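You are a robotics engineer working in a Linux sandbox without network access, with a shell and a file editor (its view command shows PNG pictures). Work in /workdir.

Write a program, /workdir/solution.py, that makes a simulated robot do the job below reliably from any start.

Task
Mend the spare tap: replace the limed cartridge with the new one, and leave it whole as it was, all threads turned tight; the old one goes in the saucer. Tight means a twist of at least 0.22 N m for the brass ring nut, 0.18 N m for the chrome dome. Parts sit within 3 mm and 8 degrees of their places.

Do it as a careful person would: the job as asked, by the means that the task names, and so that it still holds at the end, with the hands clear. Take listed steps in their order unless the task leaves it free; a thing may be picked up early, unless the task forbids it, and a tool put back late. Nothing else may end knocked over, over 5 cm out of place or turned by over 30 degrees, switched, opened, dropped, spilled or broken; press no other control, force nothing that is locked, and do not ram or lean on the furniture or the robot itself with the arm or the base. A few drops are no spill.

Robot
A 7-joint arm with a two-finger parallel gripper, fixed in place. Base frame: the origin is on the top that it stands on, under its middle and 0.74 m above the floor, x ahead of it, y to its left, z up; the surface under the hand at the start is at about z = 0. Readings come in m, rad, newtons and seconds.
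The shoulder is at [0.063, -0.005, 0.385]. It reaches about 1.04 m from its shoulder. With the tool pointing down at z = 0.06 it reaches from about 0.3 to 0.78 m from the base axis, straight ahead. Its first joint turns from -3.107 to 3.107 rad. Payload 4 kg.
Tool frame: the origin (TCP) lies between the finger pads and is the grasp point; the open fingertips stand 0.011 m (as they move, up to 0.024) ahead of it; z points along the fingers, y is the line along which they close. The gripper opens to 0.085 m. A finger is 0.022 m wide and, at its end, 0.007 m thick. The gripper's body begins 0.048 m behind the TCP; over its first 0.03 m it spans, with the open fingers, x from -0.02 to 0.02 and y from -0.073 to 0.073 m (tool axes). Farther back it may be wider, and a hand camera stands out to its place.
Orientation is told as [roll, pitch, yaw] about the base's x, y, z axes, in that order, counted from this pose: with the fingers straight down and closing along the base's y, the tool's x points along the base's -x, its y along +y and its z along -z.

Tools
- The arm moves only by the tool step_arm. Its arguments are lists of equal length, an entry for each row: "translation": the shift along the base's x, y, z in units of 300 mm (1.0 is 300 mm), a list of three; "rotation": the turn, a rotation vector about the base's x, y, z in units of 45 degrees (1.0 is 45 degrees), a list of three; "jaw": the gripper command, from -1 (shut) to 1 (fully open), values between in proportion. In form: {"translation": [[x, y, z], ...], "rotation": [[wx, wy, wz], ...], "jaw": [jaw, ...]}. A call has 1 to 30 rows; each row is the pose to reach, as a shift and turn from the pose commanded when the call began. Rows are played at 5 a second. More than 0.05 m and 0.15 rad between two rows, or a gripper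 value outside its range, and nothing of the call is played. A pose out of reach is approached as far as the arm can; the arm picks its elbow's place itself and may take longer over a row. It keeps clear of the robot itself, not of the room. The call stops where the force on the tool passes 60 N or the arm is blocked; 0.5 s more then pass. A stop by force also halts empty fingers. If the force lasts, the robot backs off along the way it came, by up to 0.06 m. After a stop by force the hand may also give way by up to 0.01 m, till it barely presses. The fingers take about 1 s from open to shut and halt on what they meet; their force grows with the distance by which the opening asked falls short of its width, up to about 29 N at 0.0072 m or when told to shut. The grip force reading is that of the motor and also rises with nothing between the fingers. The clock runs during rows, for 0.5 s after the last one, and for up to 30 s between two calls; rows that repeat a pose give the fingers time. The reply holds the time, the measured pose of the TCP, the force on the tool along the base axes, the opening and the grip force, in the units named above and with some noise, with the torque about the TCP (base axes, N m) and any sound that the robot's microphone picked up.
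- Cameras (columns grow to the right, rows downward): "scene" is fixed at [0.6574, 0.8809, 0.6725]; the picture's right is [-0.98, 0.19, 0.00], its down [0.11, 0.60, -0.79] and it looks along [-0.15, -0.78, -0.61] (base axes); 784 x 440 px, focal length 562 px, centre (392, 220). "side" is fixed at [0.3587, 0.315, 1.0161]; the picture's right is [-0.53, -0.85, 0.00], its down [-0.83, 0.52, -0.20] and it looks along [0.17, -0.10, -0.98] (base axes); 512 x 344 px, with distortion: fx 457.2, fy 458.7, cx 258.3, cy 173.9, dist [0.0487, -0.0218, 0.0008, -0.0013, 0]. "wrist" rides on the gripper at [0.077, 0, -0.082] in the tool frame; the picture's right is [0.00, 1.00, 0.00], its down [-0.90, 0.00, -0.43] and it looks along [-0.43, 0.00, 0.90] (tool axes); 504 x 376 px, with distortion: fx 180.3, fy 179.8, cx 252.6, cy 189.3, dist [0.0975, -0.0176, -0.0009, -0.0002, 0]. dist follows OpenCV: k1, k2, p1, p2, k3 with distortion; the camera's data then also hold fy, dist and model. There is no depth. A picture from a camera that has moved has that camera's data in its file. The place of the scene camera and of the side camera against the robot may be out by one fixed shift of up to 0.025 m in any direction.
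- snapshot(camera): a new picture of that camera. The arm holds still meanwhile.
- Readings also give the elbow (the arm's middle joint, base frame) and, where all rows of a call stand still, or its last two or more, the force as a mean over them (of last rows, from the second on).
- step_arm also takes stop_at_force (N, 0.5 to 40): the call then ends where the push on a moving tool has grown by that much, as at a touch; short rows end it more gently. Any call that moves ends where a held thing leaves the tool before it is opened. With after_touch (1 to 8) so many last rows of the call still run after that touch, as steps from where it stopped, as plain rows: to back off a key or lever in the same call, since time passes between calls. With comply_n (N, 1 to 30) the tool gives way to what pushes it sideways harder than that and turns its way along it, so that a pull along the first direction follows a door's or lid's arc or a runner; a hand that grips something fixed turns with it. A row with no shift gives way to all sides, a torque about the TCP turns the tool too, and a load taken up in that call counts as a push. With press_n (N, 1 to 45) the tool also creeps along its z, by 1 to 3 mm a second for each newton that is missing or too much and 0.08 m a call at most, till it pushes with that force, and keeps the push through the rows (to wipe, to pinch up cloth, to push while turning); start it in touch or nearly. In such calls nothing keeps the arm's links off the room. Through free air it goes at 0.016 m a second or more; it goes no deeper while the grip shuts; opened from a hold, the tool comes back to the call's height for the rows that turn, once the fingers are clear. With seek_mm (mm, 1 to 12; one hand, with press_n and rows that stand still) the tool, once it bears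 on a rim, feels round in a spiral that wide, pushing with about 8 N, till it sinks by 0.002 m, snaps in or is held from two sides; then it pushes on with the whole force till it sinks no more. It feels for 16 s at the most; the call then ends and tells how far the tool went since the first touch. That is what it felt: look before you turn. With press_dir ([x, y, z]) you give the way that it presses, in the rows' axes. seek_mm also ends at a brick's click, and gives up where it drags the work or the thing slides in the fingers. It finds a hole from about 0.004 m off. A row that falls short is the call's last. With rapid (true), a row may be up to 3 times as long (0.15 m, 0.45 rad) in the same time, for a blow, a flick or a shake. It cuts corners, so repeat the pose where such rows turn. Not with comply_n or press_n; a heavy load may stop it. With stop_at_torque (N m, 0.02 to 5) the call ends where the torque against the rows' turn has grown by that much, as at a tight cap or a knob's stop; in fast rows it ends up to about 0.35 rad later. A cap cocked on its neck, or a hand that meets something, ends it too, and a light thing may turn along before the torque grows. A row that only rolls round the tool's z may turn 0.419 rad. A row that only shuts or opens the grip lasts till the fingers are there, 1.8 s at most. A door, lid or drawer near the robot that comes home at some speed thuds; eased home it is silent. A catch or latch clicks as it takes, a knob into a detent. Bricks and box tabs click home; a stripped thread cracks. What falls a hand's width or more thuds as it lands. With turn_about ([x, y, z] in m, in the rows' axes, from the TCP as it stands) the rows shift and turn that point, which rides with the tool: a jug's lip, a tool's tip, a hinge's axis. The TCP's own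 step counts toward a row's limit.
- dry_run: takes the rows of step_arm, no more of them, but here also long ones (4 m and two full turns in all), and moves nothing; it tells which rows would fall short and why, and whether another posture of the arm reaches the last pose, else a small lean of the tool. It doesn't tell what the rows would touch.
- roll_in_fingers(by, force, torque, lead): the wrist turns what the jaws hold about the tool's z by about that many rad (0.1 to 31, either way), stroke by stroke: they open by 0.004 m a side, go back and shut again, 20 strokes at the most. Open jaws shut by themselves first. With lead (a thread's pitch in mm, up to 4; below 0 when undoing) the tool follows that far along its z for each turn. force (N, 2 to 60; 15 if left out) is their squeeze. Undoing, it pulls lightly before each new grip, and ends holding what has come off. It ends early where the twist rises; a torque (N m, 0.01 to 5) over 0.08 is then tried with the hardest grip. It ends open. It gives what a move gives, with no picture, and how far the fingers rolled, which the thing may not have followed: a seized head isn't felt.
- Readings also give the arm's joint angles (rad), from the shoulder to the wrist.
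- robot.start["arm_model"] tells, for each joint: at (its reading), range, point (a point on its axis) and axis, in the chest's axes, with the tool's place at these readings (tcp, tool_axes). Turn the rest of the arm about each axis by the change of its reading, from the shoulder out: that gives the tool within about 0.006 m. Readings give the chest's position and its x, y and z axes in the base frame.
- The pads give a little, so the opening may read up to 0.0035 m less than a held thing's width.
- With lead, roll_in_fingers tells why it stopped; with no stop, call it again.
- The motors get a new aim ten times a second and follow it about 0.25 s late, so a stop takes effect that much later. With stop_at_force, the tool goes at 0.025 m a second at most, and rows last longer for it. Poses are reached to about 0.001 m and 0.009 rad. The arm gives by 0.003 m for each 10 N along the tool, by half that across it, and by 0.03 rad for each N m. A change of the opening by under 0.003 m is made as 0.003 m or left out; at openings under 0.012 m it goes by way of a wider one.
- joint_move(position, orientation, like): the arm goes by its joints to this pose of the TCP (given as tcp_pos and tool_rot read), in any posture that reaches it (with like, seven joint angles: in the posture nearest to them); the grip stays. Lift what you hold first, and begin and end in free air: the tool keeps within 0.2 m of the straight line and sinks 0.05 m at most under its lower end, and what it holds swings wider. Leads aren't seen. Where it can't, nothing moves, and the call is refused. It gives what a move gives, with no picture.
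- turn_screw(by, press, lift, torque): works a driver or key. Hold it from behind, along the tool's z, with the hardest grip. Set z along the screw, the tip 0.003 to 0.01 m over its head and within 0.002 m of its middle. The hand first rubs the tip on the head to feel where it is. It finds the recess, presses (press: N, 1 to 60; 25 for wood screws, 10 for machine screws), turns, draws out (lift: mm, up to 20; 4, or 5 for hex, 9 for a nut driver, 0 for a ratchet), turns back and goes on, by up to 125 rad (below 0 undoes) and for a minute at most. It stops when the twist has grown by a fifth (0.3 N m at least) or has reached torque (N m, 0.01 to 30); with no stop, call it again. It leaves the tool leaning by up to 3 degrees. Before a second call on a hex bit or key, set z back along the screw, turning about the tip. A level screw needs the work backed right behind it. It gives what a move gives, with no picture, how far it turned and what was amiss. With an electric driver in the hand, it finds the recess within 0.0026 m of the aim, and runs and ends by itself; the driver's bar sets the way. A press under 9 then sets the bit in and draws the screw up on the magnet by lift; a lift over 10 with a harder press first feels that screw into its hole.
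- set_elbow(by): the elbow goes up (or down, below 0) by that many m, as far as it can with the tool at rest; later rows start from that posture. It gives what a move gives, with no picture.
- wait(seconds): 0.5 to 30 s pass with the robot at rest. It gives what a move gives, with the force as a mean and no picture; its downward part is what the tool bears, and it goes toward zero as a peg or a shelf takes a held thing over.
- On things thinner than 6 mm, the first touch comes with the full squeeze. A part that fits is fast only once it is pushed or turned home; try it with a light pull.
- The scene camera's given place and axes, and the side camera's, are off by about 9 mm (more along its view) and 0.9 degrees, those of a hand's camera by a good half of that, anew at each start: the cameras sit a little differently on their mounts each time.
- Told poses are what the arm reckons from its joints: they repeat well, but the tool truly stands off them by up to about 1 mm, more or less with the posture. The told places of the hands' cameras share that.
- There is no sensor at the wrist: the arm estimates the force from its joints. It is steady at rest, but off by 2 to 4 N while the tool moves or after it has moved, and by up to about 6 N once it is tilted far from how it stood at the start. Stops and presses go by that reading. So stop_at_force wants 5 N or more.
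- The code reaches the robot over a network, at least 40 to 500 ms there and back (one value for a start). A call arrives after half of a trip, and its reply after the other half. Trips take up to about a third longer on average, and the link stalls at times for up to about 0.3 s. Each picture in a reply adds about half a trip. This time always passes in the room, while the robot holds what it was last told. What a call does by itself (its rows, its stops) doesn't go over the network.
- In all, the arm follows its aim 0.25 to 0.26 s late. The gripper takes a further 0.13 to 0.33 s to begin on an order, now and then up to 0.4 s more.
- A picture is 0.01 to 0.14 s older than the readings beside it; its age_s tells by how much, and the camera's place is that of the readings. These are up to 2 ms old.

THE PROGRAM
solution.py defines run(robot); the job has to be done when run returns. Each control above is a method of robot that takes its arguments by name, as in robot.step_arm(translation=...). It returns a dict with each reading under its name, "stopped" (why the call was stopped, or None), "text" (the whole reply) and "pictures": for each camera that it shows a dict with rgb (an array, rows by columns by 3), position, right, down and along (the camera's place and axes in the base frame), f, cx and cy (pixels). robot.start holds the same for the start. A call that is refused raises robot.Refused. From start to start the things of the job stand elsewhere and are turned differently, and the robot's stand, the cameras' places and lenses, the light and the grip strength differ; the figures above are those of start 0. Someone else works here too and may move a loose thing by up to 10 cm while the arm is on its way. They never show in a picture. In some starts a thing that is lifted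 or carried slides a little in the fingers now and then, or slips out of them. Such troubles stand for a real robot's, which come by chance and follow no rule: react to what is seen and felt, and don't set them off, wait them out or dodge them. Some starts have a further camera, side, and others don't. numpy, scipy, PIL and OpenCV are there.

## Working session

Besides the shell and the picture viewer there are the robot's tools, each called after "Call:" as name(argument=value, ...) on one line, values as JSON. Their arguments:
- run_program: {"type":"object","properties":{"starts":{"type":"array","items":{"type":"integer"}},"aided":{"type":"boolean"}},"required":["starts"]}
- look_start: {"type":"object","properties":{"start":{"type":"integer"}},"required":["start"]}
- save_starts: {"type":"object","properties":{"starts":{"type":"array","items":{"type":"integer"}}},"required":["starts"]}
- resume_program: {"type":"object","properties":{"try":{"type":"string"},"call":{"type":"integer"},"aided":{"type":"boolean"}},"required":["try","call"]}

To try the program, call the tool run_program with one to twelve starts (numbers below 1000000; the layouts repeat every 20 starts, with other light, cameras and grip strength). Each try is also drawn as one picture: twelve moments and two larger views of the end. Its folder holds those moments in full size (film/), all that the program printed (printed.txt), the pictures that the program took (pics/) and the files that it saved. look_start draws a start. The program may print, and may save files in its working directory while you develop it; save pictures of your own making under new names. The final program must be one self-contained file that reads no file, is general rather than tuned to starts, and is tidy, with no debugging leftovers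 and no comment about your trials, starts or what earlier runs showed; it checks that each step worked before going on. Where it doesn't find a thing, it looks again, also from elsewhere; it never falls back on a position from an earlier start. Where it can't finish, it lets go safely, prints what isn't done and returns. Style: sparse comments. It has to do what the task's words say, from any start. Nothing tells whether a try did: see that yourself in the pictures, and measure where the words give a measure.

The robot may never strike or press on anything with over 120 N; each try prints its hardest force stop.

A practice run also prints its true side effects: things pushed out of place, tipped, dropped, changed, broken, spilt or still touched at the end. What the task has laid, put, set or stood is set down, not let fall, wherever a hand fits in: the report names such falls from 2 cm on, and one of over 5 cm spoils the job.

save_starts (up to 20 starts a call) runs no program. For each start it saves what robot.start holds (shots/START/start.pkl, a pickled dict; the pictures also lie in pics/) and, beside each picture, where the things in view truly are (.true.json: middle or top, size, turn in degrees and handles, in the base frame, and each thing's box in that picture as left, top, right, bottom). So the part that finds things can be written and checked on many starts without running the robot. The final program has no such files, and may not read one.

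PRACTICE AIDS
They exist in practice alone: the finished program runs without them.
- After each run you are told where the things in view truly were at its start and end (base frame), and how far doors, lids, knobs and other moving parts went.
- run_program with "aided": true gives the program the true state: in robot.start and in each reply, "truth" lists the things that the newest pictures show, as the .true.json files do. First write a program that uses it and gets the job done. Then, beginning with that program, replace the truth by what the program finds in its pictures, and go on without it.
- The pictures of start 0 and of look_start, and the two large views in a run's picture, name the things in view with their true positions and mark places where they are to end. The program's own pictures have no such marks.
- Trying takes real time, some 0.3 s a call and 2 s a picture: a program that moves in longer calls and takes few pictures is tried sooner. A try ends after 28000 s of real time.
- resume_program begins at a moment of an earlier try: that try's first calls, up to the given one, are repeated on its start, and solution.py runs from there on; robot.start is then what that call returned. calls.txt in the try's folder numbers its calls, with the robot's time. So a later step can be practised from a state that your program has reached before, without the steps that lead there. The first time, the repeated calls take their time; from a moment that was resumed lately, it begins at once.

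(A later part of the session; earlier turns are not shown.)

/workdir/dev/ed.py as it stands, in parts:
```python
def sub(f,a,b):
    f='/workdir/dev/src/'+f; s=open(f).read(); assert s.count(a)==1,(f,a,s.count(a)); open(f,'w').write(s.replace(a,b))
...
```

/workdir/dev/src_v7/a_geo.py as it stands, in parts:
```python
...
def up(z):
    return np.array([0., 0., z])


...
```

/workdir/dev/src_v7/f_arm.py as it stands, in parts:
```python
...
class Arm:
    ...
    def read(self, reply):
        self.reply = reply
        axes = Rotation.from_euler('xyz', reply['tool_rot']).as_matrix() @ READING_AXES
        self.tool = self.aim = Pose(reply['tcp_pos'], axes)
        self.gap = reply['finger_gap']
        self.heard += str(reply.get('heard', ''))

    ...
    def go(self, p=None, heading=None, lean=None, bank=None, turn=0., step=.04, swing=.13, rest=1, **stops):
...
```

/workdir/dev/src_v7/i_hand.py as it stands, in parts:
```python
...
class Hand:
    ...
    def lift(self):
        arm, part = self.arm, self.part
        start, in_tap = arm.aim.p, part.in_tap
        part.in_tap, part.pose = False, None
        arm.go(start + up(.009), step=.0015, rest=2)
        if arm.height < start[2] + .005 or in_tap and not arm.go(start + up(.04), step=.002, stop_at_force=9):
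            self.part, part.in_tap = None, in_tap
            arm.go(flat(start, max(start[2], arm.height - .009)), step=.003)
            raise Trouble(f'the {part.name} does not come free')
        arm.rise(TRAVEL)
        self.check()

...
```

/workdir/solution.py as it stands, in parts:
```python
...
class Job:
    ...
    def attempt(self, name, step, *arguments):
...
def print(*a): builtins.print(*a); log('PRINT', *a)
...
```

```bash
cd /workdir; ls; ls tries | tail -5; cat dev/brief.py; cat dev/debug.py dev/hooks.py
```

```text
__pycache__
dev
pics
runs
shots
solution.py
start0
import sys,re
run,start=sys.argv[1:3]; lo=int(sys.argv[3]) if len(sys.argv)>3 else 0; hi=int(sys.argv[4]) if len(sys.argv)>4 else 10**9
n=0; pend={}
for l in open(f'/workdir/runs/{run}_start{start}/log.txt'):
    s=l.strip()
    m=re.match(r'\. (\d+) ',s)
    if m: n=int(m.group(1))
    if not lo<=n<=hi: continue
    if s.startswith('TRUTH'):
        name=re.sub(r'TRUTH +(held )?','',s).split(' (')[0]; pend[name]=s[6:]; continue
    keep=re.match(r'PRINT|REFUSED|> (drag|tip_over|close_on|pick_off_tap|park )|< (examine|inspect|parking|search_tap)|< touch_down False',s) or ("stopped in" in s and "force on the tool changed" not in s) or 'out of reach' in s or 'leant' in s
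    if s.startswith(('< fit_','< evid')) and '-f' in sys.argv: keep=True
    if keep:
        for v in pend.values(): print('      T',v)
        pend={}
        if s.startswith('. '): s=re.sub(r' F \[.*?gap','gap',s).replace('out of reach, approached as far as the arm can','OOR')
        print(n,re.sub(r' +',' ',re.sub(r' cpu.*','',s))[:260])

# ---------------- debug wrapper (not part of the final program) ----------------
import pickle, traceback, time, builtins
np.set_printoptions(precision=4, suppress=True, linewidth=250)
LOG = open('log.txt', 'w'); META = []; TRUTH = {}; DEPTH = [0]; JOB = [None]; NPIC = [0]; STACK = []
TN = {'lever': 'chrome lever', 'dome': 'chrome dome', 'nut': 'brass ring nut', 'old cartridge': 'limed cartridge', 'new cartridge': 'new cartridge'}
def log(*a): builtins.print(' ' * len(STACK), *a, file=LOG, flush=True)
def print(*a): builtins.print(*a); log('PRINT', *a)
def fmt(x):
    if isinstance(x, Pose): return 'P(%.4f %.4f %.4f y%.1f t%.0f)' % (*x.p, np.degrees(x.yaw), np.degrees(x.tilt))
    if isinstance(x, Part): return x.name
    if isinstance(x, Grip): return 'G(%.4f %.4f %.4f h%.2f l%.2f o%.3f b%.2f)' % (*x.p, *x[1:])
    if isinstance(x, (float, np.floating)): return '%.4f' % x
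    if isinstance(x, (tuple, list)): return '(' + ' '.join(fmt(y) for y in x[:6]) + ')'
    if isinstance(x, np.ndarray): return str(x) if x.size < 12 else 'arr'
    if isinstance(x, (View, Shape, Job, Eyes, Arm, Bench, Hand)): return ''
    return str(x)[:40]
class Proxy:
    def __init__(s, robot): s.r = robot; s.start = robot.start; s.Refused = robot.Refused; s.last = {}; s.note(robot.start); s.t = 0; s.n = 0
    def note(s, o):
        for t in o.get('truth') or []:
            TRUTH[t['name']] = t
            v = (t.get('centre', t.get('top')), t.get('yaw'), t.get('tilt')); l = s.last.get(t['name'])
            held = JOB[0] and JOB[0].hand.part and TN[JOB[0].hand.part.name] == t['name']
            if not l or norm(np.subtract(v[0], l[0])) > .0019 or abs(wrap(np.radians((v[1] or 0) - (l[1] or 0)))) > .03 or abs((v[2] or 0) - (l[2] or 0)) > 1:
                log('TRUTH', 'held' if held else '', t['name'], v); s.last[t['name']] = v
    def __getattr__(s, name):
        def call(**kw):
            try: o = getattr(s.r, name)(**kw); s.n += 1
            except s.Refused as e: log('REFUSED', name, str(e)[:200]); raise
            s.note(o)
            if name == 'snapshot':
                j = JOB[0]; a = j.arm; NPIC[0] += 1; pic = o['pictures'][kw['camera']]
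                META.append(dict(n=NPIC[0], stack=list(STACK), pic={k: v for k, v in pic.items() if k != 'rgb'}, png=cv2.imencode('.png', pic['rgb'])[1], p=a.tool.p, R=a.tool.axes, gap=a.gap, mount=a.mount, shift=np.median(a.camera_shifts, 0) if a.camera_shifts else np.zeros(3),
                                 held=j.hand.part and j.hand.part.name, hold=j.hand.hold and (j.hand.hold.p.copy(), j.hand.hold.axes), truth=dict(TRUTH), seen=[t['name'] for t in o.get('truth') or []]))
                log('pic', NPIC[0])
            else:
                skip = ('time', 'tcp_pos', 'tool_rot', 'contact_force', 'torque:', 'finger_gap', 'gripper_force', 'joint', 'elbow', 'chest', 'mean force')
                ex = ' // '.join(l for l in o['text'].split('\n') if not l.startswith(skip)); s.t = o['time']
                log('.', s.n, name, {k: v for k, v in kw.items() if k not in ('translation', 'rotation', 'jaw', 'position', 'orientation', 'like')} or '', 't', o['time'], o['tcp_pos'], 'F', o['contact_force'], 'Tz', o['torque'][2], 'gap', o['finger_gap'], 'q7', o['joint angles'][6], 'el %.2f' % (np.subtract(o['elbow'], SHOULDER) @ way(azimuth(np.array(o['tcp_pos'])) + PI / 2)), ex[:200])
            return o
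        return call
def trace(owner, name):
    f = owner[name] if isinstance(owner, dict) else getattr(owner, name)
    def g(*a, **k):
        label = name + ' ' + ' '.join(x.name for x in a if isinstance(x, Part))
        if not isinstance(owner, dict): log('>', name, fmt(a))
        STACK.append(label.strip()); t0 = time.process_time()
        try: r = f(*a, **k)
        finally: STACK.pop()
        if r is not None: log('<', name, fmt(r), 'cpu %.1f' % (time.process_time() - t0))
        return r
    if isinstance(owner, dict): owner[name] = g
    else: setattr(owner, name, g)
for n in ('find_mark', 'calibrate', 'find_key', 'fit_resting', 'fit_perched', 'fit_propped', 'evidence'):
    if n in globals(): trace(globals(), n)
for n, f in list(vars(Eyes).items()):
    if callable(f) and not isinstance(f, staticmethod) and n not in ('__init__', 'look_round', 'sweep', 'look_down_on', 'look_out_at', 'look_from', 'look_closely', 'look_about', 'try_look', 'board_guesses', 'saucer_guesses', 'odd_spots'): trace(Eyes, n)
for n, f in list(vars(Job).items()):
    if callable(f) and not isinstance(f, staticmethod) and n not in ('__init__', 'run', 'attempt'): trace(Job, n)
for n, f in list(vars(Hand).items()):
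    if callable(f) and n not in ('__init__', 'holding', 'check', 'underside', 'easiest'): trace(Hand, n)
_fit = fit
def fit(*a):
    r = _fit(*a)
    if not STACK[-1].startswith('fit_'): log('fit', fmt(r))
    return r
trace(Bench, 'parking')
HOOKS = []
def after(owner, name, hook):
    f = getattr(owner, name)
    def g(self, *a, **k):
        r = f(self, *a, **k); hook(self, *a); return r
    setattr(owner, name, g)
def before(owner, name, hook):
    f = getattr(owner, name)
    def g(self, *a, **k):
        hook(self, *a); return f(self, *a, **k)
    setattr(owner, name, g)
def extra_look(tag):
    def hook(self, *a):
        STACK.append(tag); JOB[0].arm.look(); STACK.pop()
    return hook
def run(robot):
    proxy = Proxy(robot); job = JOB[0] = Job(proxy)
    try: job.run()
    except Exception: log(traceback.format_exc()); builtins.print(traceback.format_exc()[-200:])
    finally:
        builtins.print('t', proxy.t, 'calls', proxy.n, 'pics', NPIC[0])
        b = job.eyes.bench
        pickle.dump(dict(meta=META, tap=b and (b.tap.p, b.tap.yaw), saucer=b and b.saucer.p, bare=b and b.bare, middle=b and b.middle), open('meta.pkl', 'wb'))
before(Hand, 'let_go', extra_look('recover'))ls: cannot access 'tries': No such file or directory
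```

```bash
cd /workdir; cat dev/src/h_eyes.py
```

```text
def reaching_lean(p):
    """The least lean of the hand with which it reaches out to p on the table."""
    leans = [lean for lean in (0., .3, .55, .8) if Grip(flat(p, .07), azimuth(p), lean).spare_reach() > 0]
    return (leans + [1.])[0]


class Eyes:
    """Finds the things with the hand camera and keeps the bench up to date."""

    def __init__(self, arm, parts):
        self.arm, self.parts = arm, parts
        self.bench = self.board = self.board_look = self.tap_on_board = self.overview = None

    def look_round(self, p, z=LOOKOUT):
        p = lookout(p, z)
        self.arm.rise(TRAVEL)
        self.arm.go(lookout(self.arm.aim.p, z), lean=0.)
        self.arm.go(p, azimuth(p))
        for turn in (0., 2.1, -2.1):
            if turn <= 0:
                self.arm.straighten()
            self.arm.go(p, azimuth(p) + turn)
            yield self.arm.look()

    def sweep(self):
        """Pictures from ever more places round the tap."""
        for offset in way(np.arange(6) * PI / 3) * .22:
            if self.bench.bare_at(lookout(self.bench.tap.p + offset)) > .03:
                yield from self.look_round(self.bench.tap.p + offset, CLEAR)

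    def look_down_on(self, p, heading, z):
        self.arm.travel(flat(p, z) - .07 * way(heading), heading)
        return self.arm.look()

    def look_out_at(self, p, lean):
        heading = azimuth(p)
        self.arm.travel(flat(p, TRAVEL + .015) - min(.034 + .27 * lean, .22) * way(heading), heading, lean)
        return self.arm.look()

    def try_look(self, grip):
        with suppress(Trouble):
            self.arm.travel(grip.p, grip.heading, grip.lean)
            return self.arm.look()
        self.arm.withdraw()
        return None

    def look_from(self, p, direction):
        """A slanting picture of p from that side, as close as there is room for; None if there is none."""
        headings = direction + np.radians([50, 70, 90, -50, -70, -90])
        headings = sorted(headings, key=lambda one: abs(wrap(one - azimuth(p))))
        ways = [(distance, heading, 0.) for distance in (.18, .23, .29) for heading in headings]
        ways += [(.27, direction + PI, .7)]
        ways += [(distance, heading, 0.) for distance in (.36, .45) for heading in headings]
        for distance, heading, lean in ways:
            eye = p + distance * (.5 * way(direction) + up(.866))
            grip = Grip(eye - attitude(heading, lean) @ CAMERA_IN_TOOL, heading, lean, self.arm.opening)
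            if self.bench.leeways(grip).min() > .01 and self.bench.room(np.linspace(p, eye, 12)[3:]).min() > 0:
                return self.try_look(grip)
        return None

    def look_about(self, p):
        """Pictures of p from three sides, or from two; none where there is no room for that."""
        turns = np.radians([180, 60, -60, 120, -120, 0, 150, -150])
        views = list(itertools.islice(filter(None, (self.look_from(p, azimuth(p) + turn) for turn in turns)), 3))
        return views if len(views) > 1 else []

    def likely_places(self):
        """Where to look for the tap: between saucer and cartridge as the fixed cameras show them, then elsewhere."""
        views = [View(picture, rows=len(picture['rgb']))
                 for name, picture in self.arm.robot.start['pictures'].items() if name != 'wrist']
        saucer = best(find_saucer(view, SHOULDER, 1.) for view in views)
        cartridge = best(find_blue(view, SHOULDER, 1.) for view in views)
        places = [p for (score, p), least in ((saucer, .3), (cartridge, .62)) if score > least]
        return [np.mean(places, 0)] * (len(places) == 2) + places + [self.arm.aim.p]

    @staticmethod
    def boards_in(views, middle, half):
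        boards = []
        for _, p in ranked(one for view in views for one in find_board(view, middle, half, 3)):
            if Grip(flat(p, TRAVEL), azimuth(p)).spare_reach() > 0 and all(norm(p - other) > .06 for other in boards):
                boards.append(p)
        return boards[:3]

    def survey(self):
        for place in self.likely_places():
            views = list(self.look_round(place))
            for p in self.boards_in(views, self.arm.aim.p, .45):
                if tap := self.calibrate_on(p):
                    self.chart(views, tap)
                    return
                self.arm.rise(LOOKOUT)
        raise Trouble('the tap was not found')

    def calibrate_on(self, p):
        """Watch the lever's mark from all round: that gives the camera's true mount and the pose of the tap."""
        mark, outward = flat(p, LEVER_SEAT + MARK_HEIGHT), azimuth(p)
        views, marks, yaws = [], [], []
        for turn, back, z in ((0, .04, .31), (0, .07, .235), (0, 0, .22), (2.1, 0, .22), (2.1, .07, .235),
                              (-2.1, .04, .29), (-2.1, .07, .235), (-2.1, 0, .22)):
            self.arm.travel(flat(mark, z) - back * way(outward + turn), outward + turn)
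            view = self.arm.look(rows=HAND_ROW + 40)
            score, middle, yaw = find_mark(view, mark, .03 if marks else .06)
            if score > .08:
                views.append(view)
                marks.append(middle)
                yaws.append(yaw)
                mark = np.mean(marks, 0)
            elif not marks:
                return None
        mount, axis, errors = calibrate(views, marks)
        if (errors < .7).sum() < 6:
            return None
        self.arm.mount = mount
        return Pose(axis, bearing(way(np.array(yaws)).sum(0)))

    def chart(self, views, tap):
        self.board, self.board_look = self.fit_board(Pose(tap([BOARD_AHEAD, 0., 0.]), tap.yaw))
        self.tap_on_board = self.board.local(tap.p)
        if norm(self.tap_on_board + [BOARD_AHEAD, 0., 0.]) > .006:
            raise Trouble('the board is not where the tap stands')
        self.overview = list(self.look_round(tap.p))
        for view in views:
            view.remount(self.arm.mount)
        views = views + self.overview
        saucer = best(find_saucer(view, tap.p, .55) for view in views)[1]
        cartridge = best(find_blue(view, tap.p, .45) for view in views)[1]
        self.parts[-1].pose = Pose(flat(cartridge))
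        self.bench = Bench(views, Pose(tap.p, self.board.yaw), Pose(flat(saucer)), self.parts)

    def fit_board(self, guess, half=.01):
        """The board is always seen from the same side, so that a small move of it shows truly."""
        view = self.look_down_on(guess.p, azimuth(guess.p), TRAVEL + .005)
        _, board = fit([view], BOARD, guess, LEVEL + TURNING, [(half, .002), (half, .002), (8 * half, .02)])
        return board, board_sides(view, board)

    def board_guesses(self):
        yield self.board, .01
        for p in self.boards_in(list(self.look_round(self.board.p)), self.board.p, .3):
            yield Pose(p, self.board.yaw), .034

    def find_tap(self):
        for guess, half in self.board_guesses():
            board, sides = self.fit_board(guess, half)
            if norm(board.p - guess.p) > .004:
                board, sides = self.fit_board(board)
            if (sides > .5 * self.board_look - .04).all():
                self.board = board
                self.bench.tap = Pose(board(self.tap_on_board), board.yaw)
                return self.bench.tap
        raise Trouble('the tap was not found again')

    def saucer_guesses(self):
        yield self.bench.saucer.p
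        for view in itertools.chain(self.look_round(self.bench.saucer.p), self.sweep()):
            score, p = find_saucer(view, self.bench.tap.p, .6)
            if score > .3:
                yield flat(p)

    def find_saucer(self, lean=None):
        for guess in self.saucer_guesses():
            for _ in range(2):
                view = self.look_out_at(guess, reaching_lean(guess) if lean is None else lean)
                score, p = find_saucer(view, guess, .25)
                if score < .3:
                    break
                if norm(flat(p) - guess) < .025:
                    self.bench.saucer = fit([view], SAUCER, Pose(flat(p)), LEVEL, [(.012, .002)] * 2)[1]
                    return view
                guess = flat(p)
        raise Trouble('the saucer was not found')

    def saucer_is_filled(self):
        log, points = self.find_saucer().plan(self.bench.saucer.p + up(.02), .055, .002)
        red = redness(log)[norm((points - self.bench.saucer.p)[..., :2]) < .052]
        return np.mean(red < .4 * np.nanpercentile(red, 75)) > .08

    @staticmethod
    def shows_mark(view, lever, turn=.3):
        mark = lever(up(MARK_HEIGHT))
        score, middle, yaw = find_mark(view, mark)
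        return score > .08 and norm(middle - mark) < .003 and abs(wrap(yaw - lever.yaw)) < turn

    def look_closely(self, part, pose):
        """A picture of a standing part from the side that it is best taken from; None where there is no room."""
        bench, over = self.bench, flat(pose.p, part.height + .045)
        headings = pose.yaw + steps(.4, .2) if part.has_handle else azimuth(pose.p) + steps(2.6, .2)
        pairs = [(Grip(flat(pose.p, part.grip), heading, 0., part.width + .025),
                  Grip(over - .07 * way(heading), heading, 0., self.arm.opening)) for heading in headings]
        taking, looking = max(pairs, key=lambda pair: bench.ease(pair[0], part) + bench.ease(pair[1]))
        if min(bench.leeways(taking, part).min(), bench.leeways(looking).min()) > 0:
            return self.try_look(looking)
        return None

    def inspect(self, part):
        """Whether a part stands upright near its last place with room to take it; if so, just where."""
        guess = part.pose
        for _ in range(3):
            view = self.look_closely(part, guess)
            if not view:
                return False
            ranges = [(.018, .0015)] * 2 + [(.15 * part.has_handle, .03)]
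            score, pose = fit([view], part.shape, guess, LEVEL + TURNING, ranges)
            if part.is_cartridge:
                ranges = [(.001, .0005)] * 2 + [(.12, .03)]
                score, pose = fit([view], part.shape, find_key(view, pose), LEVEL + TURNING, ranges)
            if score < .45 or part.has_handle and not self.shows_mark(view, pose):
                return False
            if norm(pose.p - guess.p) < .008:
                part.pose = pose
                return True
            guess = pose
        return False

    def odd_spots(self, part):
        """Places that may hold a stray part: first what has changed since the start, then whatever isn't wood."""
        middle, step = self.bench.middle, .004
        points = self.overview[0].plan(middle, .65, step)[1]

        def spots(odd, least):
            for centre, radius, _ in self.bench.part_posts(part) + self.bench.tap_posts():
                odd = np.where(norm(points - centre) < radius + .02, .5 * odd, odd)
            odd = odd * in_reach(points) * (self.bench.bare_at(points) > 0)
            return [p for score, p in peaks(odd, points, .045, 5) if score > least]

        changes = [view.plan(middle, .65, step)[0] - old.plan(middle, .65, step)[0]
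                   for view, old in zip(self.look_round(middle), self.overview)]
        odd = np.sort([np.nan_to_num(oddness(change, step), nan=-1.) for change in changes], 0)
        yield from spots(np.where(odd[1] < 0, .8 * odd[2], odd[1]), .2)
        if part.misses:
            odd = np.ma.masked_invalid([oddness(view.plan(middle, .65, step)[0], step) for view in self.sweep()])
            free = (odd.count(0) > 1) & (self.bench.room(points, part) > 0)
            yield from spots(np.ma.median(odd, 0).filled(0.) * free, .15)

    def examine(self, p):
        """Look at a place from several sides; gives the loose parts that are there, with their poses noted."""
        bench, views = self.bench, self.look_about(p + up(.015))
        loose = [part for part in self.parts if views and not part.in_tap]
        floors = [p] + [p + up(BOARD_TOP)] * int(bench.beside_board(p) < .03)
        floors += [p + up(.005)] * int(norm(p - bench.saucer.p) < .05)
        fits = [(*fit_resting(views, part, floor), part) for part in loose for floor in floors]
        fits += [(*fit_propped(views, part, p), part) for part in loose if part.has_handle and part.misses]
        found = []
        for _, pose, part in ranked(fits):
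            overlaps = any(norm(other.pose(other.shape.points) - pose(up(part.waist))).min() < .7 * part.radius
                           or norm(other.pose(up(other.waist)) - pose(part.shape.points)).min() < .7 * other.radius
                           for other in found)
            if part in found or overlaps or not bench.admits(part.shape, pose):
                continue
            if is_blue(views[0], pose) == part.is_new:
                if evidence(views, part.shape, pose) < (.5 if part.is_cartridge and not part.is_new else .8):
                    break
                part.pose = pose
                found.append(part)
        return found

    def search(self, part):
        """Find a part however it lies on the table; its pose is None where that fails."""
        last = [flat(part.pose(part.shape.middle))] if part.pose else []
        seen = []
        for p in itertools.chain(last, self.odd_spots(part)):
            if len(seen) < 12 and all(norm(p - other) > .025 for other in seen):
                seen.append(p)
                if part in self.examine(p):
                    part.misses = 0
                    return
        part.pose, part.misses = None, part.misses + 1

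    def search_tap(self, part):
        """The pose of a part that has fallen on to the open tap, or None; one that is lost may be there unseen."""
        if any(other.in_tap for other in self.parts[:self.parts.index(part)]):
            return None
        tap = self.find_tap()
        if views := self.look_about(tap.p + up(.15)):
            _, pose = fit_perched(views, part, tap)
            if evidence(views, part.shape, pose) > .87:
                return pose
        return Pose(tap.p + up(part.seat), tap.yaw) if part.misses else None

    def shows_in_tap(self, cartridge):
        tap = self.bench.tap
        return is_blue(self.look_down_on(tap.p, azimuth(tap.p), TRAVEL), Pose(tap.p + up(cartridge.seat)))

    def lever_sits_right(self):
        tap = self.find_tap()
        view = self.look_down_on(tap.p, azimuth(tap.p), TRAVEL)
        return self.shows_mark(view, Pose(tap(up(LEVER_SEAT)), tap.yaw), .1)
```

```bash
cd /workdir; for d in runs/045_start*; do echo == $d; awk '/> take lever/{f=1} f&&/> lift/{g=1;c=0} g{print; c++; if(c>5) exit}' $d/log.txt | cut -c1-230; done | head -60; grep -n "press_home" runs/045_start137/log.txt
```

```text
== runs/045_start132
== runs/045_start133
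== runs/045_start134
== runs/045_start135
== runs/045_start136
== runs/045_start137
== runs/045_start138
== runs/045_start140
== runs/045_start141
== runs/045_start142
== runs/045_start143
== runs/045_start144
1068:  > press_home ( lever)
1199:  > press_home ( lever)
```

```bash
cd /workdir; awk '/> put_on lever/{f=1} f' runs/045_start137/log.txt | grep -v "^ *pic" | sed 's/q7.*el -\?[0-9.]*//' | cut -c1-220 | sed -n 25,150p
```

```text
(no output)
```

```bash
cd /workdir; sed -n 1040,1215p runs/045_start137/log.txt | grep -v "^ *pic" | sed 's/q7.*el -\?[0-9.]*//' | cut -c1-220
```

```text
     . 577 step_arm  t 1570.5 [0.4087, 0.4916, 0.0238] F [2.5, -0.5, 0.4] Tz 0.2 gap 0.0668  
     . 578 step_arm  t 1572.7 [0.4087, 0.4917, 0.0238] F [2.2, -1.0, 0.5] Tz 0.17 gap 0.042  
   > lift ()
    TRUTH held chrome lever ([0.389, 0.523, 0.025], -57.0, 0)
    . 579 step_arm  t 1575.4 [0.409, 0.4918, 0.0328] F [0.3, -0.5, -1.0] Tz 0.2 gap 0.042  
    TRUTH held chrome lever ([0.388, 0.523, 0.224], -56.0, 4)
    . 580 step_arm  t 1577.6 [0.4091, 0.4917, 0.2347] F [1.0, 1.1, 0.2] Tz -0.02 gap 0.042  
  > insert ( lever)
   > bring ( [0.477 0.272 0.157] 1.1737 0.0000 0.0400)
    TRUTH held chrome lever ([0.49, 0.306, 0.221], -111.0, 8)
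    . 581 step_arm  t 1580.4 [0.4763, 0.2705, 0.2345] F [0.7, -0.5, -1.2] Tz -0.02 gap 0.042  
    > see_foot ()
     fit (0.9855 P(0.4766 0.2711 0.2111 y67.3 t0))
     fit (0.9970 P(0.4766 0.2711 0.2111 y70.5 t0))
    < see_foot 0.2111 cpu 0.1
    TRUTH held chrome lever ([0.492, 0.305, 0.207], -114.0, 8)
    . 583 step_arm  t 1582.3 [0.477, 0.2708, 0.2199] F [2.7, 0.8, 1.3] Tz -0.07 gap 0.042  
    . 584 step_arm  t 1583.5 [0.4771, 0.2717, 0.2198] F [2.8, -0.2, 1.1] Tz -0.06 gap 0.042  
   < bring 0.1804 cpu 0.1
   TRUTH held chrome lever ([0.491, 0.305, 0.172], -114.0, 8)
   . 585 step_arm {'stop_at_force': 6.0} t 1586.1 [0.4762, 0.271, 0.1849] F [2.5, -2.3, 2.3] Tz 0.09 gap 0.042  stopped in row 2: the force on the tool changed by as much as was asked; the commanded pose now lies on the 
   . 586 step_arm {'stop_at_force': 6.0} t 1587.4 [0.4762, 0.271, 0.1848] F [0.9, -1.9, 2.4] Tz -0.04 gap 0.042  stopped in row 1: the force on the tool changed by as much as was asked; the commanded pose now lies on the
   > see_foot ()
    fit (0.8738 P(0.4766 0.2716 0.1619 y67.5 t0))
    fit (1.0415 P(0.4766 0.2716 0.1619 y65.0 t0))
   < see_foot 0.1618 cpu 0.1
  > press_home ( lever)
   > grip_afresh ( 0.1830)
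    TRUTH held chrome lever ([0.488, 0.305, 0.174], -109.0, 0)
    . 588 step_arm  t 1589.9 [0.476, 0.272, 0.1849] F [1.2, 0.2, 0.8] Tz 0.17 gap 0.06  
    . 589 step_arm  t 1591.1 [0.4761, 0.2719, 0.1824] F [0.7, 1.5, 0.5] Tz 0.11 gap 0.06  
    . 590 step_arm  t 1592.4 [0.4771, 0.272, 0.1828] F [0.2, 0.9, 1.0] Tz 0.11 gap 0.06  
    . 591 step_arm  t 1594.5 [0.4771, 0.2721, 0.1828] F [0.3, 0.8, 1.0] Tz 0.1 gap 0.0416  
   TRUTH held chrome lever ([0.487, 0.306, 0.173], -107.0, 0)
   . 592 step_arm {'stop_at_force': 35} t 1596.1 [0.4775, 0.2731, 0.1766] F [-2.4, -0.4, 16.3] Tz -0.09 gap 0.0412  heard: snap
   . 593 step_arm  t 1597.4 [0.4775, 0.2731, 0.1766] F [4.9, 4.6, -2.9] Tz -0.08 gap 0.0412  
  > release ()
   . 594 step_arm  t 1599.9 [0.4775, 0.2731, 0.1766] F [2.3, 0.2, -0.3] Tz 0.12 gap 0.0676  
   . 595 step_arm  t 1601.3 [0.4772, 0.2715, 0.1841] F [3.7, -1.4, 1.7] Tz -0.04 gap 0.0676  
   . 596 step_arm  t 1603.2 [0.4776, 0.2714, 0.2243] F [0.3, 0.4, -0.6] Tz 0.17 gap 0.0676  
  > lever_sits_right ()
   > find_tap ()
    > fit_board ( P(0.4843 0.2898 0.0000 y67.5 t0) 0.0100)
     . 597 step_arm  t 1604.4 [0.4778, 0.2717, 0.2401] F [0.7, 0.7, 0.6] Tz -0.04 gap 0.0676  
     . 598 step_arm  t 1606.2 [0.4269, 0.2512, 0.2398] F [3.6, -0.4, 0.0] Tz 0.05 gap 0.0676  
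    < fit_board (P(0.4840 0.2897 0.0000 y67.6 t0) [0.1524 0.4325 0.3199 0.2741]) cpu 0.1
   < find_tap P(0.4768 0.2718 0.0000 y67.6 t0) cpu 0.1
   . 600 step_arm  t 1608.1 [0.4189, 0.2339, 0.2403] F [1.7, 1.7, -1.5] Tz -0.01 gap 0.0676  
   . 601 step_arm {'stop_at_force': 8.0} t 1609.3 [0.4178, 0.2342, 0.2345] F [2.4, 1.1, -1.1] Tz 0.11 gap 0.0676  
   < find_mark (0.6482 [0.4764 0.2713 0.182 ] 1.3020) cpu 0.0
  < lever_sits_right False cpu 0.2
 PRINT fit the lever: the lever does not sit as it did
 > let_go ()
  . 604 step_arm  t 1611.8 [0.4178, 0.2342, 0.2347] F [2.4, 1.1, -1.1] Tz 0.13 gap 0.0676  
  . 605 step_arm  t 1613.3 [0.4183, 0.2341, 0.2374] F [0.6, 0.0, 0.1] Tz 0.18 gap 0.0676  
  . 606 step_arm  t 1614.9 [0.4186, 0.2336, 0.3302] F [2.3, -0.5, 0.4] Tz 0.07 gap 0.0676  
  . 607 joint_move  t 1617.2 [0.4182, 0.2333, 0.3301] F [0.9, 0.5, -0.5] Tz 0.08 gap 0.0676  
 > put_on ( lever)
  > take ( lever)
   > find_tap ()
    > fit_board ( P(0.4840 0.2897 0.0000 y67.6 t0) 0.0100)
     . 608 step_arm  t 1618.5 [0.4265, 0.2505, 0.3295] F [0.5, 0.4, -0.2] Tz 0.13 gap 0.0676  
     . 609 step_arm {'stop_at_force': 8.0} t 1623.1 [0.4264, 0.2501, 0.2401] F [1.2, 1.1, -0.5] Tz 0.01 gap 0.0676  
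    < fit_board (P(0.4840 0.2892 0.0000 y67.6 t0) [0.1387 0.4287 0.3222 0.2718]) cpu 0.1
   < find_tap P(0.4768 0.2713 0.0000 y67.6 t0) cpu 0.1
   > grasp ( lever G(0.4768 0.2713 0.1810 h1.18 l0.00 o0.067 b0.00))
    > close_on ( lever G(0.4768 0.2713 0.1810 h1.18 l0.00 o0.067 b0.00) 0.0380)
     . 611 step_arm  t 1625.8 [0.4773, 0.272, 0.235] F [3.0, 0.4, -0.5] Tz -0.06 gap 0.0676  
     . 612 step_arm {'stop_at_force': 8.0} t 1627.5 [0.4765, 0.2716, 0.219] F [1.8, -0.2, 0.7] Tz 0.05 gap 0.0676  
     . 613 step_arm {'stop_at_force': 6.0} t 1630.1 [0.4763, 0.2717, 0.1805] F [1.9, 1.1, 1.3] Tz 0.14 gap 0.0676  
     . 614 step_arm  t 1632.1 [0.4765, 0.2717, 0.1809] F [2.3, 1.4, 1.4] Tz 0.14 gap 0.0416  
   > lift ()
    . 615 step_arm  t 1634.8 [0.476, 0.2713, 0.181] F [5.2, 3.9, -16.0] Tz 0.05 gap 0.0416  
    . 616 step_arm  t 1636.6 [0.476, 0.2713, 0.181] F [-0.7, 0.6, 1.4] Tz 0.04 gap 0.0416  
 PRINT fit the lever: the lever does not come free
 > let_go ()
  . 618 step_arm  t 1639.0 [0.477, 0.2712, 0.1812] F [2.9, -0.6, -0.4] Tz 0.1 gap 0.058  
  . 619 step_arm  t 1640.4 [0.4766, 0.2711, 0.1845] F [2.1, 0.2, 1.0] Tz 0.04 gap 0.058  
  . 620 step_arm  t 1641.9 [0.4771, 0.2719, 0.2354] F [2.4, 0.8, 0.7] Tz -0.02 gap 0.058  
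  . 621 step_arm  t 1643.5 [0.4769, 0.2712, 0.3302] F [2.5, 0.6, -0.7] Tz 0.13 gap 0.058  
  . 622 joint_move  t 1645.8 [0.4766, 0.271, 0.33] F [1.9, 1.3, 0.2] Tz -0.04 gap 0.058  
 > put_on ( lever)
  > take ( lever)
   > find_tap ()
    > fit_board ( P(0.4840 0.2892 0.0000 y67.6 t0) 0.0100)
     . 623 step_arm  t 1647.2 [0.4263, 0.2499, 0.33] F [1.7, -0.2, 1.8] Tz 0.01 gap 0.058  
     . 624 step_arm {'stop_at_force': 8.0} t 1651.8 [0.4264, 0.25, 0.2391] F [3.0, -0.7, 2.6] Tz 0.26 gap 0.058  
    < fit_board (P(0.4834 0.2891 0.0000 y67.5 t0) [0.1354 0.431  0.3201 0.281 ]) cpu 0.2
   < find_tap P(0.4761 0.2712 0.0000 y67.5 t0) cpu 0.2
   > grasp ( lever G(0.4761 0.2712 0.1810 h1.18 l0.00 o0.067 b0.00))
    > close_on ( lever G(0.4761 0.2712 0.1810 h1.18 l0.00 o0.067 b0.00) 0.0380)
     . 626 step_arm  t 1654.5 [0.4761, 0.2714, 0.235] F [-0.6, 0.7, 2.7] Tz 0.18 gap 0.0668  
     . 627 step_arm {'stop_at_force': 8.0} t 1656.2 [0.476, 0.2715, 0.2191] F [2.8, 0.4, 0.7] Tz 0.22 gap 0.0668  
     . 628 step_arm {'stop_at_force': 6.0} t 1658.8 [0.4762, 0.2719, 0.1813] F [1.1, 0.2, 1.1] Tz -0.13 gap 0.0668  
     . 629 step_arm  t 1660.0 [0.4763, 0.2707, 0.1816] F [1.1, -0.7, 0.9] Tz -0.01 gap 0.0668  
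     . 630 step_arm  t 1662.2 [0.4759, 0.2709, 0.1818] F [1.1, 0.4, 0.3] Tz 0.0 gap 0.0416  
   > lift ()
    . 631 step_arm  t 1664.9 [0.4759, 0.2709, 0.1818] F [5.3, 3.5, -16.3] Tz -0.01 gap 0.0416  
    . 632 step_arm  t 1666.7 [0.4759, 0.2709, 0.1818] F [0.8, 0.3, 0.1] Tz -0.02 gap 0.0416  
 PRINT fit the lever: the lever does not come free
 > let_go ()
  . 634 step_arm  t 1669.1 [0.4759, 0.2709, 0.1818] F [1.4, 0.4, 0.1] Tz -0.01 gap 0.058  
  . 635 step_arm  t 1670.6 [0.4762, 0.2709, 0.1839] F [1.8, 0.0, 1.3] Tz 0.11 gap 0.058  
  . 636 step_arm  t 1672.0 [0.476, 0.2715, 0.2353] F [1.4, 0.4, 0.1] Tz 0.07 gap 0.058  
  . 637 step_arm  t 1673.7 [0.476, 0.2705, 0.33] F [2.1, -0.2, -0.4] Tz 0.13 gap 0.058  
  . 638 joint_move  t 1676.2 [0.4758, 0.2709, 0.3299] F [3.3, -1.4, 1.6] Tz 0.0 gap 0.058  
 > put_on ( lever)
  > take ( lever)
   > find_tap ()
    > fit_board ( P(0.4834 0.2891 0.0000 y67.5 t0) 0.0100)
     . 639 step_arm  t 1677.6 [0.4258, 0.2484, 0.3305] F [2.5, -1.4, 0.4] Tz 0.0 gap 0.058  
     . 640 step_arm {'stop_at_force': 8.0} t 1682.3 [0.4263, 0.2487, 0.2397] F [2.3, -1.1, 1.2] Tz 0.01 gap 0.058  
    < fit_board (P(0.4834 0.2891 0.0000 y67.4 t0) [0.1384 0.4217 0.314  0.2808]) cpu 0.1
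   < find_tap P(0.4761 0.2712 0.0000 y67.4 t0) cpu 0.1
   > grasp ( lever G(0.4761 0.2712 0.1810 h1.18 l0.00 o0.067 b0.00))
    > close_on ( lever G(0.4761 0.2712 0.1810 h1.18 l0.00 o0.067 b0.00) 0.0380)
     . 642 step_arm  t 1685.0 [0.4763, 0.2707, 0.2355] F [2.5, 1.6, 1.5] Tz 0.28 gap 0.0668  
     . 643 step_arm {'stop_at_force': 8.0} t 1686.7 [0.4765, 0.2705, 0.2192] F [1.6, 0.2, -0.2] Tz 0.21 gap 0.0668  
     . 644 step_arm  t 1687.9 [0.4763, 0.2719, 0.2193] F [1.7, 0.8, -1.2] Tz 0.11 gap 0.0668  
     . 645 step_arm  t 1689.2 [0.4756, 0.2708, 0.2195] F [1.7, 0.5, -0.1] Tz -0.02 gap 0.0668  
     . 646 step_arm {'stop_at_force': 6.0} t 1691.8 [0.4758, 0.2708, 0.1812] F [3.5, 1.5, 0.4] Tz 0.09 gap 0.0668  
     . 647 step_arm  t 1693.8 [0.4759, 0.2708, 0.1815] F [3.2, 1.6, 0.1] Tz 0.05 gap 0.0416  
   > lift ()
    TRUTH held chrome lever ([0.486, 0.305, 0.182], -107.0, 0)
    . 648 step_arm  t 1696.4 [0.4756, 0.2702, 0.1904] F [1.5, -0.9, -1.3] Tz 0.06 gap 0.0416  heard: pop
    TRUTH held chrome lever ([0.487, 0.305, 0.213], -107.0, 0)
    . 649 step_arm {'stop_at_force': 9} t 1700.7 [0.4758, 0.2707, 0.2214] F [2.4, 0.5, 0.4] Tz 0.22 gap 0.0416  
    TRUTH held chrome lever ([0.486, 0.306, 0.227], -107.0, 0)
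    . 650 step_arm  t 1701.9 [0.4753, 0.2711, 0.2349] F [1.9, 1.1, -3.0] Tz 0.16 gap 0.0416  
  > insert ( lever)
   > bring ( [0.4761 0.2712 0.157 ] 1.1776 0.0000 0.0400)
    > see_foot ()
     fit (0.7092 P(0.4756 0.2715 0.2121 y67.5 t0))
     fit (0.8985 P(0.4756 0.2715 0.2121 y71.1 t0))
    < see_foot 0.2121 cpu 0.1
    TRUTH held chrome lever ([0.49, 0.304, 0.212], -111.0, 0)
    . 652 step_arm  t 1703.8 [0.4766, 0.2699, 0.2199] F [3.3, 0.4, -0.8] Tz -0.07 gap 0.0416  
    TRUTH held chrome lever ([0.488, 0.305, 0.212], -111.0, 0)
    . 653 step_arm  t 1705.0 [0.4754, 0.2711, 0.2201] F [2.3, 0.2, 0.4] Tz -0.1 gap 0.0416  
   < bring 0.1799 cpu 0.1
   TRUTH held chrome lever ([0.488, 0.304, 0.175], -111.0, 0)
   . 654 step_arm {'stop_at_force': 6.0} t 1707.8 [0.475, 0.2705, 0.1826] F [0.0, -1.9, 0.5] Tz 0.09 gap 0.0416  stopped in row 2: the force on the tool changed by as much as was asked; the commanded pose now lies on the
   . 655 step_arm {'stop_at_force': 6.0} t 1709.1 [0.475, 0.2705, 0.1826] F [0.4, -1.8, 0.8] Tz 0.08 gap 0.0416  stopped in row 2: the force on the tool changed by as much as was asked; the commanded pose now lies on the
   > see_foot ()
    fit (0.7746 P(0.4752 0.2710 0.1591 y67.6 t0))
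    fit (0.8898 P(0.4752 0.2710 0.1591 y70.3 t0))
   < see_foot 0.1590 cpu 0.1
  > press_home ( lever)
   > grip_afresh ( 0.1830)
    . 657 step_arm  t 1711.6 [0.475, 0.2704, 0.1826] F [0.8, -1.3, 0.3] Tz 0.09 gap 0.06  
    . 658 step_arm  t 1712.8 [0.475, 0.2704, 0.1825] F [0.8, -1.2, 0.4] Tz 0.09 gap 0.06  
    . 659 step_arm  t 1714.0 [0.4759, 0.2714, 0.1826] F [1.3, 0.2, 1.0] Tz -0.1 gap 0.06  
    . 660 step_arm  t 1716.1 [0.4759, 0.2713, 0.1826] F [1.4, 0.1, 1.2] Tz -0.07 gap 0.0416  
   TRUTH held chrome lever ([0.488, 0.304, 0.173], -110.0, 0)
   . 661 step_arm {'stop_at_force': 35} t 1717.8 [0.4765, 0.2727, 0.1763] F [-0.7, -2.3, 17.5] Tz -0.06 gap 0.0416  heard: snap
   . 662 step_arm  t 1719.0 [0.4765, 0.2727, 0.1763] F [5.9, 3.1, -2.2] Tz -0.07 gap 0.0416  
  > release ()
   . 663 step_arm  t 1721.5 [0.4765, 0.2728, 0.1763] F [3.3, -0.4, 1.2] Tz 0.12 gap 0.0668  
   . 664 step_arm  t 1722.9 [0.4763, 0.2713, 0.1834] F [2.7, -0.3, 0.6] Tz -0.02 gap 0.0668  
   . 665 step_arm  t 1725.0 [0.4759, 0.2716, 0.2241] F [1.6, -0.6, -0.2] Tz 0.07 gap 0.0668  
  > lever_sits_right ()
   > find_tap ()
    > fit_board ( P(0.4834 0.2891 0.0000 y67.4 t0) 0.0100)
     . 666 step_arm  t 1726.2 [0.4762, 0.2717, 0.2405] F [0.6, 0.7, 1.5] Tz 0.04 gap 0.0668  
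```

```bash
cd /workdir; for d in runs/045_start*; do echo == $d; awk '/> lift/{g=1} g{print; c++; if(c>2) exit}' $d/log.txt | sed 's/q7.*el -\?[0-9.]*//' | cut -c1-200; done
```

```text
== runs/045_start132
   > lift ()
    TRUTH held chrome lever ([0.613, 0.273, 0.181], 158.0, 0)
    . 63 step_arm  t 131.4 [0.5787, 0.2873, 0.1896] F [0.6, 1.0, -1.2] Tz -0.01 gap 0.042  heard: pop
== runs/045_start133
   > lift ()
    TRUTH held chrome lever ([0.577, 0.218, 0.182], -126.0, 0)
    . 67 step_arm  t 152.2 [0.5556, 0.1891, 0.1905] F [1.4, -0.6, -0.4] Tz -0.23 gap 0.0419  heard: pop
== runs/045_start134
   > lift ()
    TRUTH held chrome lever ([0.557, 0.311, 0.182], -151.0, 0)
    . 69 step_arm  t 153.4 [0.5254, 0.2936, 0.189] F [-2.2, 2.2, -2.4] Tz 0.09 gap 0.042  heard: pop
== runs/045_start135
   > lift ()
    TRUTH held chrome lever ([0.46, 0.118, 0.182], -124.0, 0)
    . 65 step_arm  t 124.3 [0.4399, 0.0887, 0.19] F [1.2, 1.0, 0.9] Tz -0.04 gap 0.042  heard: pop
== runs/045_start136
   > lift ()
    TRUTH held chrome lever ([0.552, 0.119, 0.181], -91.0, 0)
    . 69 step_arm  t 141.3 [0.5512, 0.082, 0.1894] F [0.7, -0.5, -3.0] Tz -0.03 gap 0.042  heard: pop
== runs/045_start137
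   > lift ()
    TRUTH held chrome lever ([0.49, 0.305, 0.181], -113.0, 0)
    . 74 step_arm  t 159.2 [0.4758, 0.2717, 0.1887] F [-0.1, 0.4, -0.7] Tz 0.14 gap 0.042  heard: pop
== runs/045_start138
   > lift ()
    TRUTH held chrome lever ([0.471, 0.155, 0.182], -143.0, 0)
    . 66 step_arm  t 131.6 [0.4418, 0.1338, 0.1903] F [2.2, 0.1, 1.2] Tz -0.09 gap 0.042  heard: pop
== runs/045_start140
   > lift ()
    TRUTH held chrome lever ([0.509, 0.228, 0.182], -106.0, 0)
    . 67 step_arm  t 138.4 [0.499, 0.1926, 0.1897] F [-0.9, -0.1, -1.4] Tz -0.08 gap 0.0422  heard: pop
== runs/045_start141
    > lift ()
     TRUTH held new cartridge ([0.21, -0.195, 0.042], 170.0, 0)
     . 72 step_arm  t 178.5 [0.2153, -0.1947, 0.0375] F [0.1, 1.4, -0.9] Tz -0.2 gap 0.0347  
== runs/045_start142
   > lift ()
    TRUTH held chrome lever ([0.603, 0.091, 0.182], -137.0, 0)
    . 70 step_arm  t 140.3 [0.5753, 0.0657, 0.1894] F [-1.8, 0.5, -1.3] Tz -0.11 gap 0.0418  heard: pop
== runs/045_start143
   > lift ()
    TRUTH held chrome lever ([0.551, 0.098, 0.183], -104.0, 0)
    . 67 step_arm  t 148.1 [0.5419, 0.062, 0.1898] F [0.3, 0.7, 0.4] Tz -0.03 gap 0.042  heard: pop
== runs/045_start144
   > lift ()
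    TRUTH held chrome lever ([0.525, 0.302, 0.181], -101.0, 0)
    . 68 step_arm  t 134.6 [0.5182, 0.2668, 0.1898] F [-5.6, -0.3, 0.1] Tz 0.0 gap 0.042  heard: pop
```

```bash
cd /workdir; cp -r dev/src dev/src_v8; cat > /tmp/e.py <<'EOF'
exec(open('dev/ed.py').read())
sub('i_hand', """        arm.go(start + up(.009), step=.0015, rest=2)
        if arm.height < start[2] + .005 or in_tap""", """        arm.go(start + up(.009), step=.0015, rest=2)
        if arm.height < start[2] + .005 and in_tap and part.has_handle:
            arm.go(start + up(.014), step=.001, rest=2)
        if arm.height < start[2] + .005 or in_tap""")
EOF
cat dev/ed.py; python3 /tmp/e.py; grep -n "def lift" -A 16 dev/src/i_hand.py
```

```text
def sub(f,a,b):
    f='/workdir/dev/src/'+f; s=open(f).read(); assert s.count(a)==1,(f,a,s.count(a)); open(f,'w').write(s.replace(a,b))
def between(f,a,b,new):
    f='/workdir/dev/src/'+f; s=open(f).read(); i=s.index(a); j=s.index(b,i); open(f,'w').write(s[:i]+new+s[j:])
124:    def lift(self):
125-        arm, part = self.arm, self.part
126-        start, in_tap = arm.aim.p, part.in_tap
127-        part.in_tap, part.pose = False, None
128-        arm.go(start + up(.009), step=.0015, rest=2)
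129-        if arm.height < start[2] + .005 or in_tap and not arm.go(start + up(.04), step=.002, stop_at_force=9):
130-            self.part, part.in_tap = None, in_tap
131-            arm.go(flat(start, max(start[2], arm.height - .009)), step=.003)
132-            raise Trouble(f'the {part.name} does not come free')
133-        arm.rise(TRAVEL)
134-        self.check()
135-
136-    def see_foot(self):
137-        """A part may slide in the fingers: see how it sits now, and give the height of its lowest point."""
138-        arm, part = self.arm, self.part
139-        self.check()
140-        if self.square:Traceback (most recent call last):
  File "/tmp/e.py", line 2, in <module>
    sub('i_hand', """        arm.go(start + up(.009), step=.0015, rest=2)
    ~~~^^^^^^^^^^^^^^^^^^^^^^^^^^^^^^^^^^^^^^^^^^^^^^^^^^^^^^^^^^^^^^^^^^
            if arm.height < start[2] + .005 or in_tap""", """        arm.go(start + up(.009), step=.0015, rest=2)
            ^^^^^^^^^^^^^^^^^^^^^^^^^^^^^^^^^^^^^^^^^^^^^^^^^^^^^^^^^^^^^^^^^^^^^^^^^^^^^^^^^^^^^^^^^^^^^^^^^^^^^
            if arm.height < start[2] + .005 and in_tap and part.has_handle:
            ^^^^^^^^^^^^^^^^^^^^^^^^^^^^^^^^^^^^^^^^^^^^^^^^^^^^^^^^^^^^^^^
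                arm.go(start + up(.014), step=.001, rest=2)
                ^^^^^^^^^^^^^^^^^^^^^^^^^^^^^^^^^^^^^^^^^^^
            if arm.height < start[2] + .005 or in_tap""")
            ^^^^^^^^^^^^^^^^^^^^^^^^^^^^^^^^^^^^^^^^^^^^^
  File "<string>", line 2, in sub
FileNotFoundError: [Errno 2] No such file or directory: '/workdir/dev/src/i_hand'
```

```bash
cd /workdir; sed -i "s/sub('i_hand',/sub('i_hand.py',/" /tmp/e.py; python3 /tmp/e.py; sed -n 124,137p dev/src/i_hand.py
cat > dev/hooks.py <<'EOF'
def _only(self):
    self.attempt('find', self.survey); self.attempt('off', self.take_off, self.lever); self.attempt('on', self.put_on, self.lever); self.attempt('again', self.put_on, self.lever); print('Done.')
Job.run = _only
EOF
dev/build.sh; sed -i 's/arm.go(start + up(.009), step=.0015, rest=2)/arm.go(start + up(.007), step=.0015, rest=2)/' solution.py; grep -n "up(.007), step" solution.py
```

```text
    def lift(self):
        arm, part = self.arm, self.part
        start, in_tap = arm.aim.p, part.in_tap
        part.in_tap, part.pose = False, None
        arm.go(start + up(.009), step=.0015, rest=2)
        if arm.height < start[2] + .005 and in_tap and part.has_handle:
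            arm.go(start + up(.014), step=.001, rest=2)
        if arm.height < start[2] + .005 or in_tap and not arm.go(start + up(.04), step=.002, stop_at_force=9):
            self.part, part.in_tap = None, in_tap
            arm.go(flat(start, max(start[2], arm.height - .009)), step=.003)
            raise Trouble(f'the {part.name} does not come free')
        arm.rise(TRAVEL)
        self.check()

1745 solution.py
1267:        arm.go(start + up(.007), step=.0015, rest=2)
```

Call:
run_program(starts=[166,167,168], aided=true)

```text
start 166: the program ran to its end; ended at 629 s after 261 calls; force stops 0; side effects: none; picture: runs/046_start166/film.png
truly, at the start (base frame, m): spare tap body middle [0.539, 0.192, 0.067], turned -124.0 degrees; new cartridge middle [0.365, 0.114, 0.033], turned -148.0 degrees; chrome dome middle [0.513, 0.153, 0.137], turned -124.0 degrees; chrome lever middle [0.533, 0.183, 0.173], turned -124.0 degrees; scrap top [0.693, 0.41, 0.005], turned -141.0 degrees; spare tap leaflet middle [0.618, -0.041, 0.133], turned -134.0 degrees
truly, at the end (base frame, m): spare tap body middle [0.538, 0.191, 0.067], turned -124.0 degrees; new cartridge middle [0.365, 0.114, 0.033], turned -148.0 degrees; chrome dome middle [0.512, 0.152, 0.137], turned -124.0 degrees; chrome lever middle [0.532, 0.183, 0.173], turned -123.0 degrees; scrap top [0.693, 0.41, 0.005], turned -141.0 degrees; spare tap leaflet middle [0.618, -0.041, 0.133], turned -134.0 degrees; saucer middle [0.693, 0.41, 0.011], turned -141.0 degrees
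on: the move was stopped (left the tool)
Done.
t 629.1 calls 261 pics 51

start 167: the program ran to its end; ended at 238 s after 145 calls; force stops 0; side effects: none; picture: runs/046_start167/film.png
truly, at the start (base frame, m): spare tap body middle [0.494, 0.279, 0.067], turned -122.0 degrees; new cartridge middle [0.389, 0.064, 0.033], turned -137.0 degrees; chrome dome middle [0.47, 0.239, 0.137], turned -122.0 degrees; chrome lever middle [0.489, 0.27, 0.173], turned -122.0 degrees; scrap top [0.774, 0.367, 0.005], turned -159.0 degrees; spare tap leaflet middle [0.569, -0.067, 0.133], turned -129.0 degrees
truly, at the end (base frame, m): spare tap body middle [0.494, 0.278, 0.067], turned -121.0 degrees; new cartridge middle [0.389, 0.064, 0.033], turned -137.0 degrees; chrome dome middle [0.47, 0.238, 0.137], turned -121.0 degrees; chrome lever middle [0.489, 0.269, 0.173], turned -121.0 degrees; scrap top [0.774, 0.367, 0.005], turned -159.0 degrees; spare tap leaflet middle [0.569, -0.067, 0.133], turned -129.0 degrees
Done.
t 237.6 calls 145 pics 32

start 168: the program ran to its end; ended at 688 s after 336 calls; force stops 0; side effects: none; picture: runs/046_start168/film.png
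truly, at the start (base frame, m): spare tap body middle [0.536, 0.298, 0.067], turned -171.0 degrees; new cartridge middle [0.432, 0.084, 0.033], turned -134.0 degrees; chrome dome middle [0.49, 0.291, 0.137], turned -171.0 degrees; chrome lever middle [0.526, 0.296, 0.173], turned -171.0 degrees; scrap top [0.818, 0.402, 0.005], turned -160.0 degrees; spare tap leaflet middle [0.713, 0.025, 0.133], turned -126.0 degrees
truly, at the end (base frame, m): spare tap body middle [0.536, 0.298, 0.067], turned -171.0 degrees; new cartridge middle [0.432, 0.084, 0.033], turned -134.0 degrees; chrome dome middle [0.49, 0.291, 0.137], turned -171.0 degrees; chrome lever middle [0.526, 0.296, 0.173], turned -172.0 degrees; scrap top [0.818, 0.402, 0.005], turned -160.0 degrees; spare tap leaflet middle [0.713, 0.025, 0.133], turned -126.0 degrees
again: the lever does not snap on
again: the lever does not snap on
again: the lever does not snap on
again: the lever does not snap on
again: the fingers did not close on the lever
Done.
t 687.7 calls 336 pics 54
```

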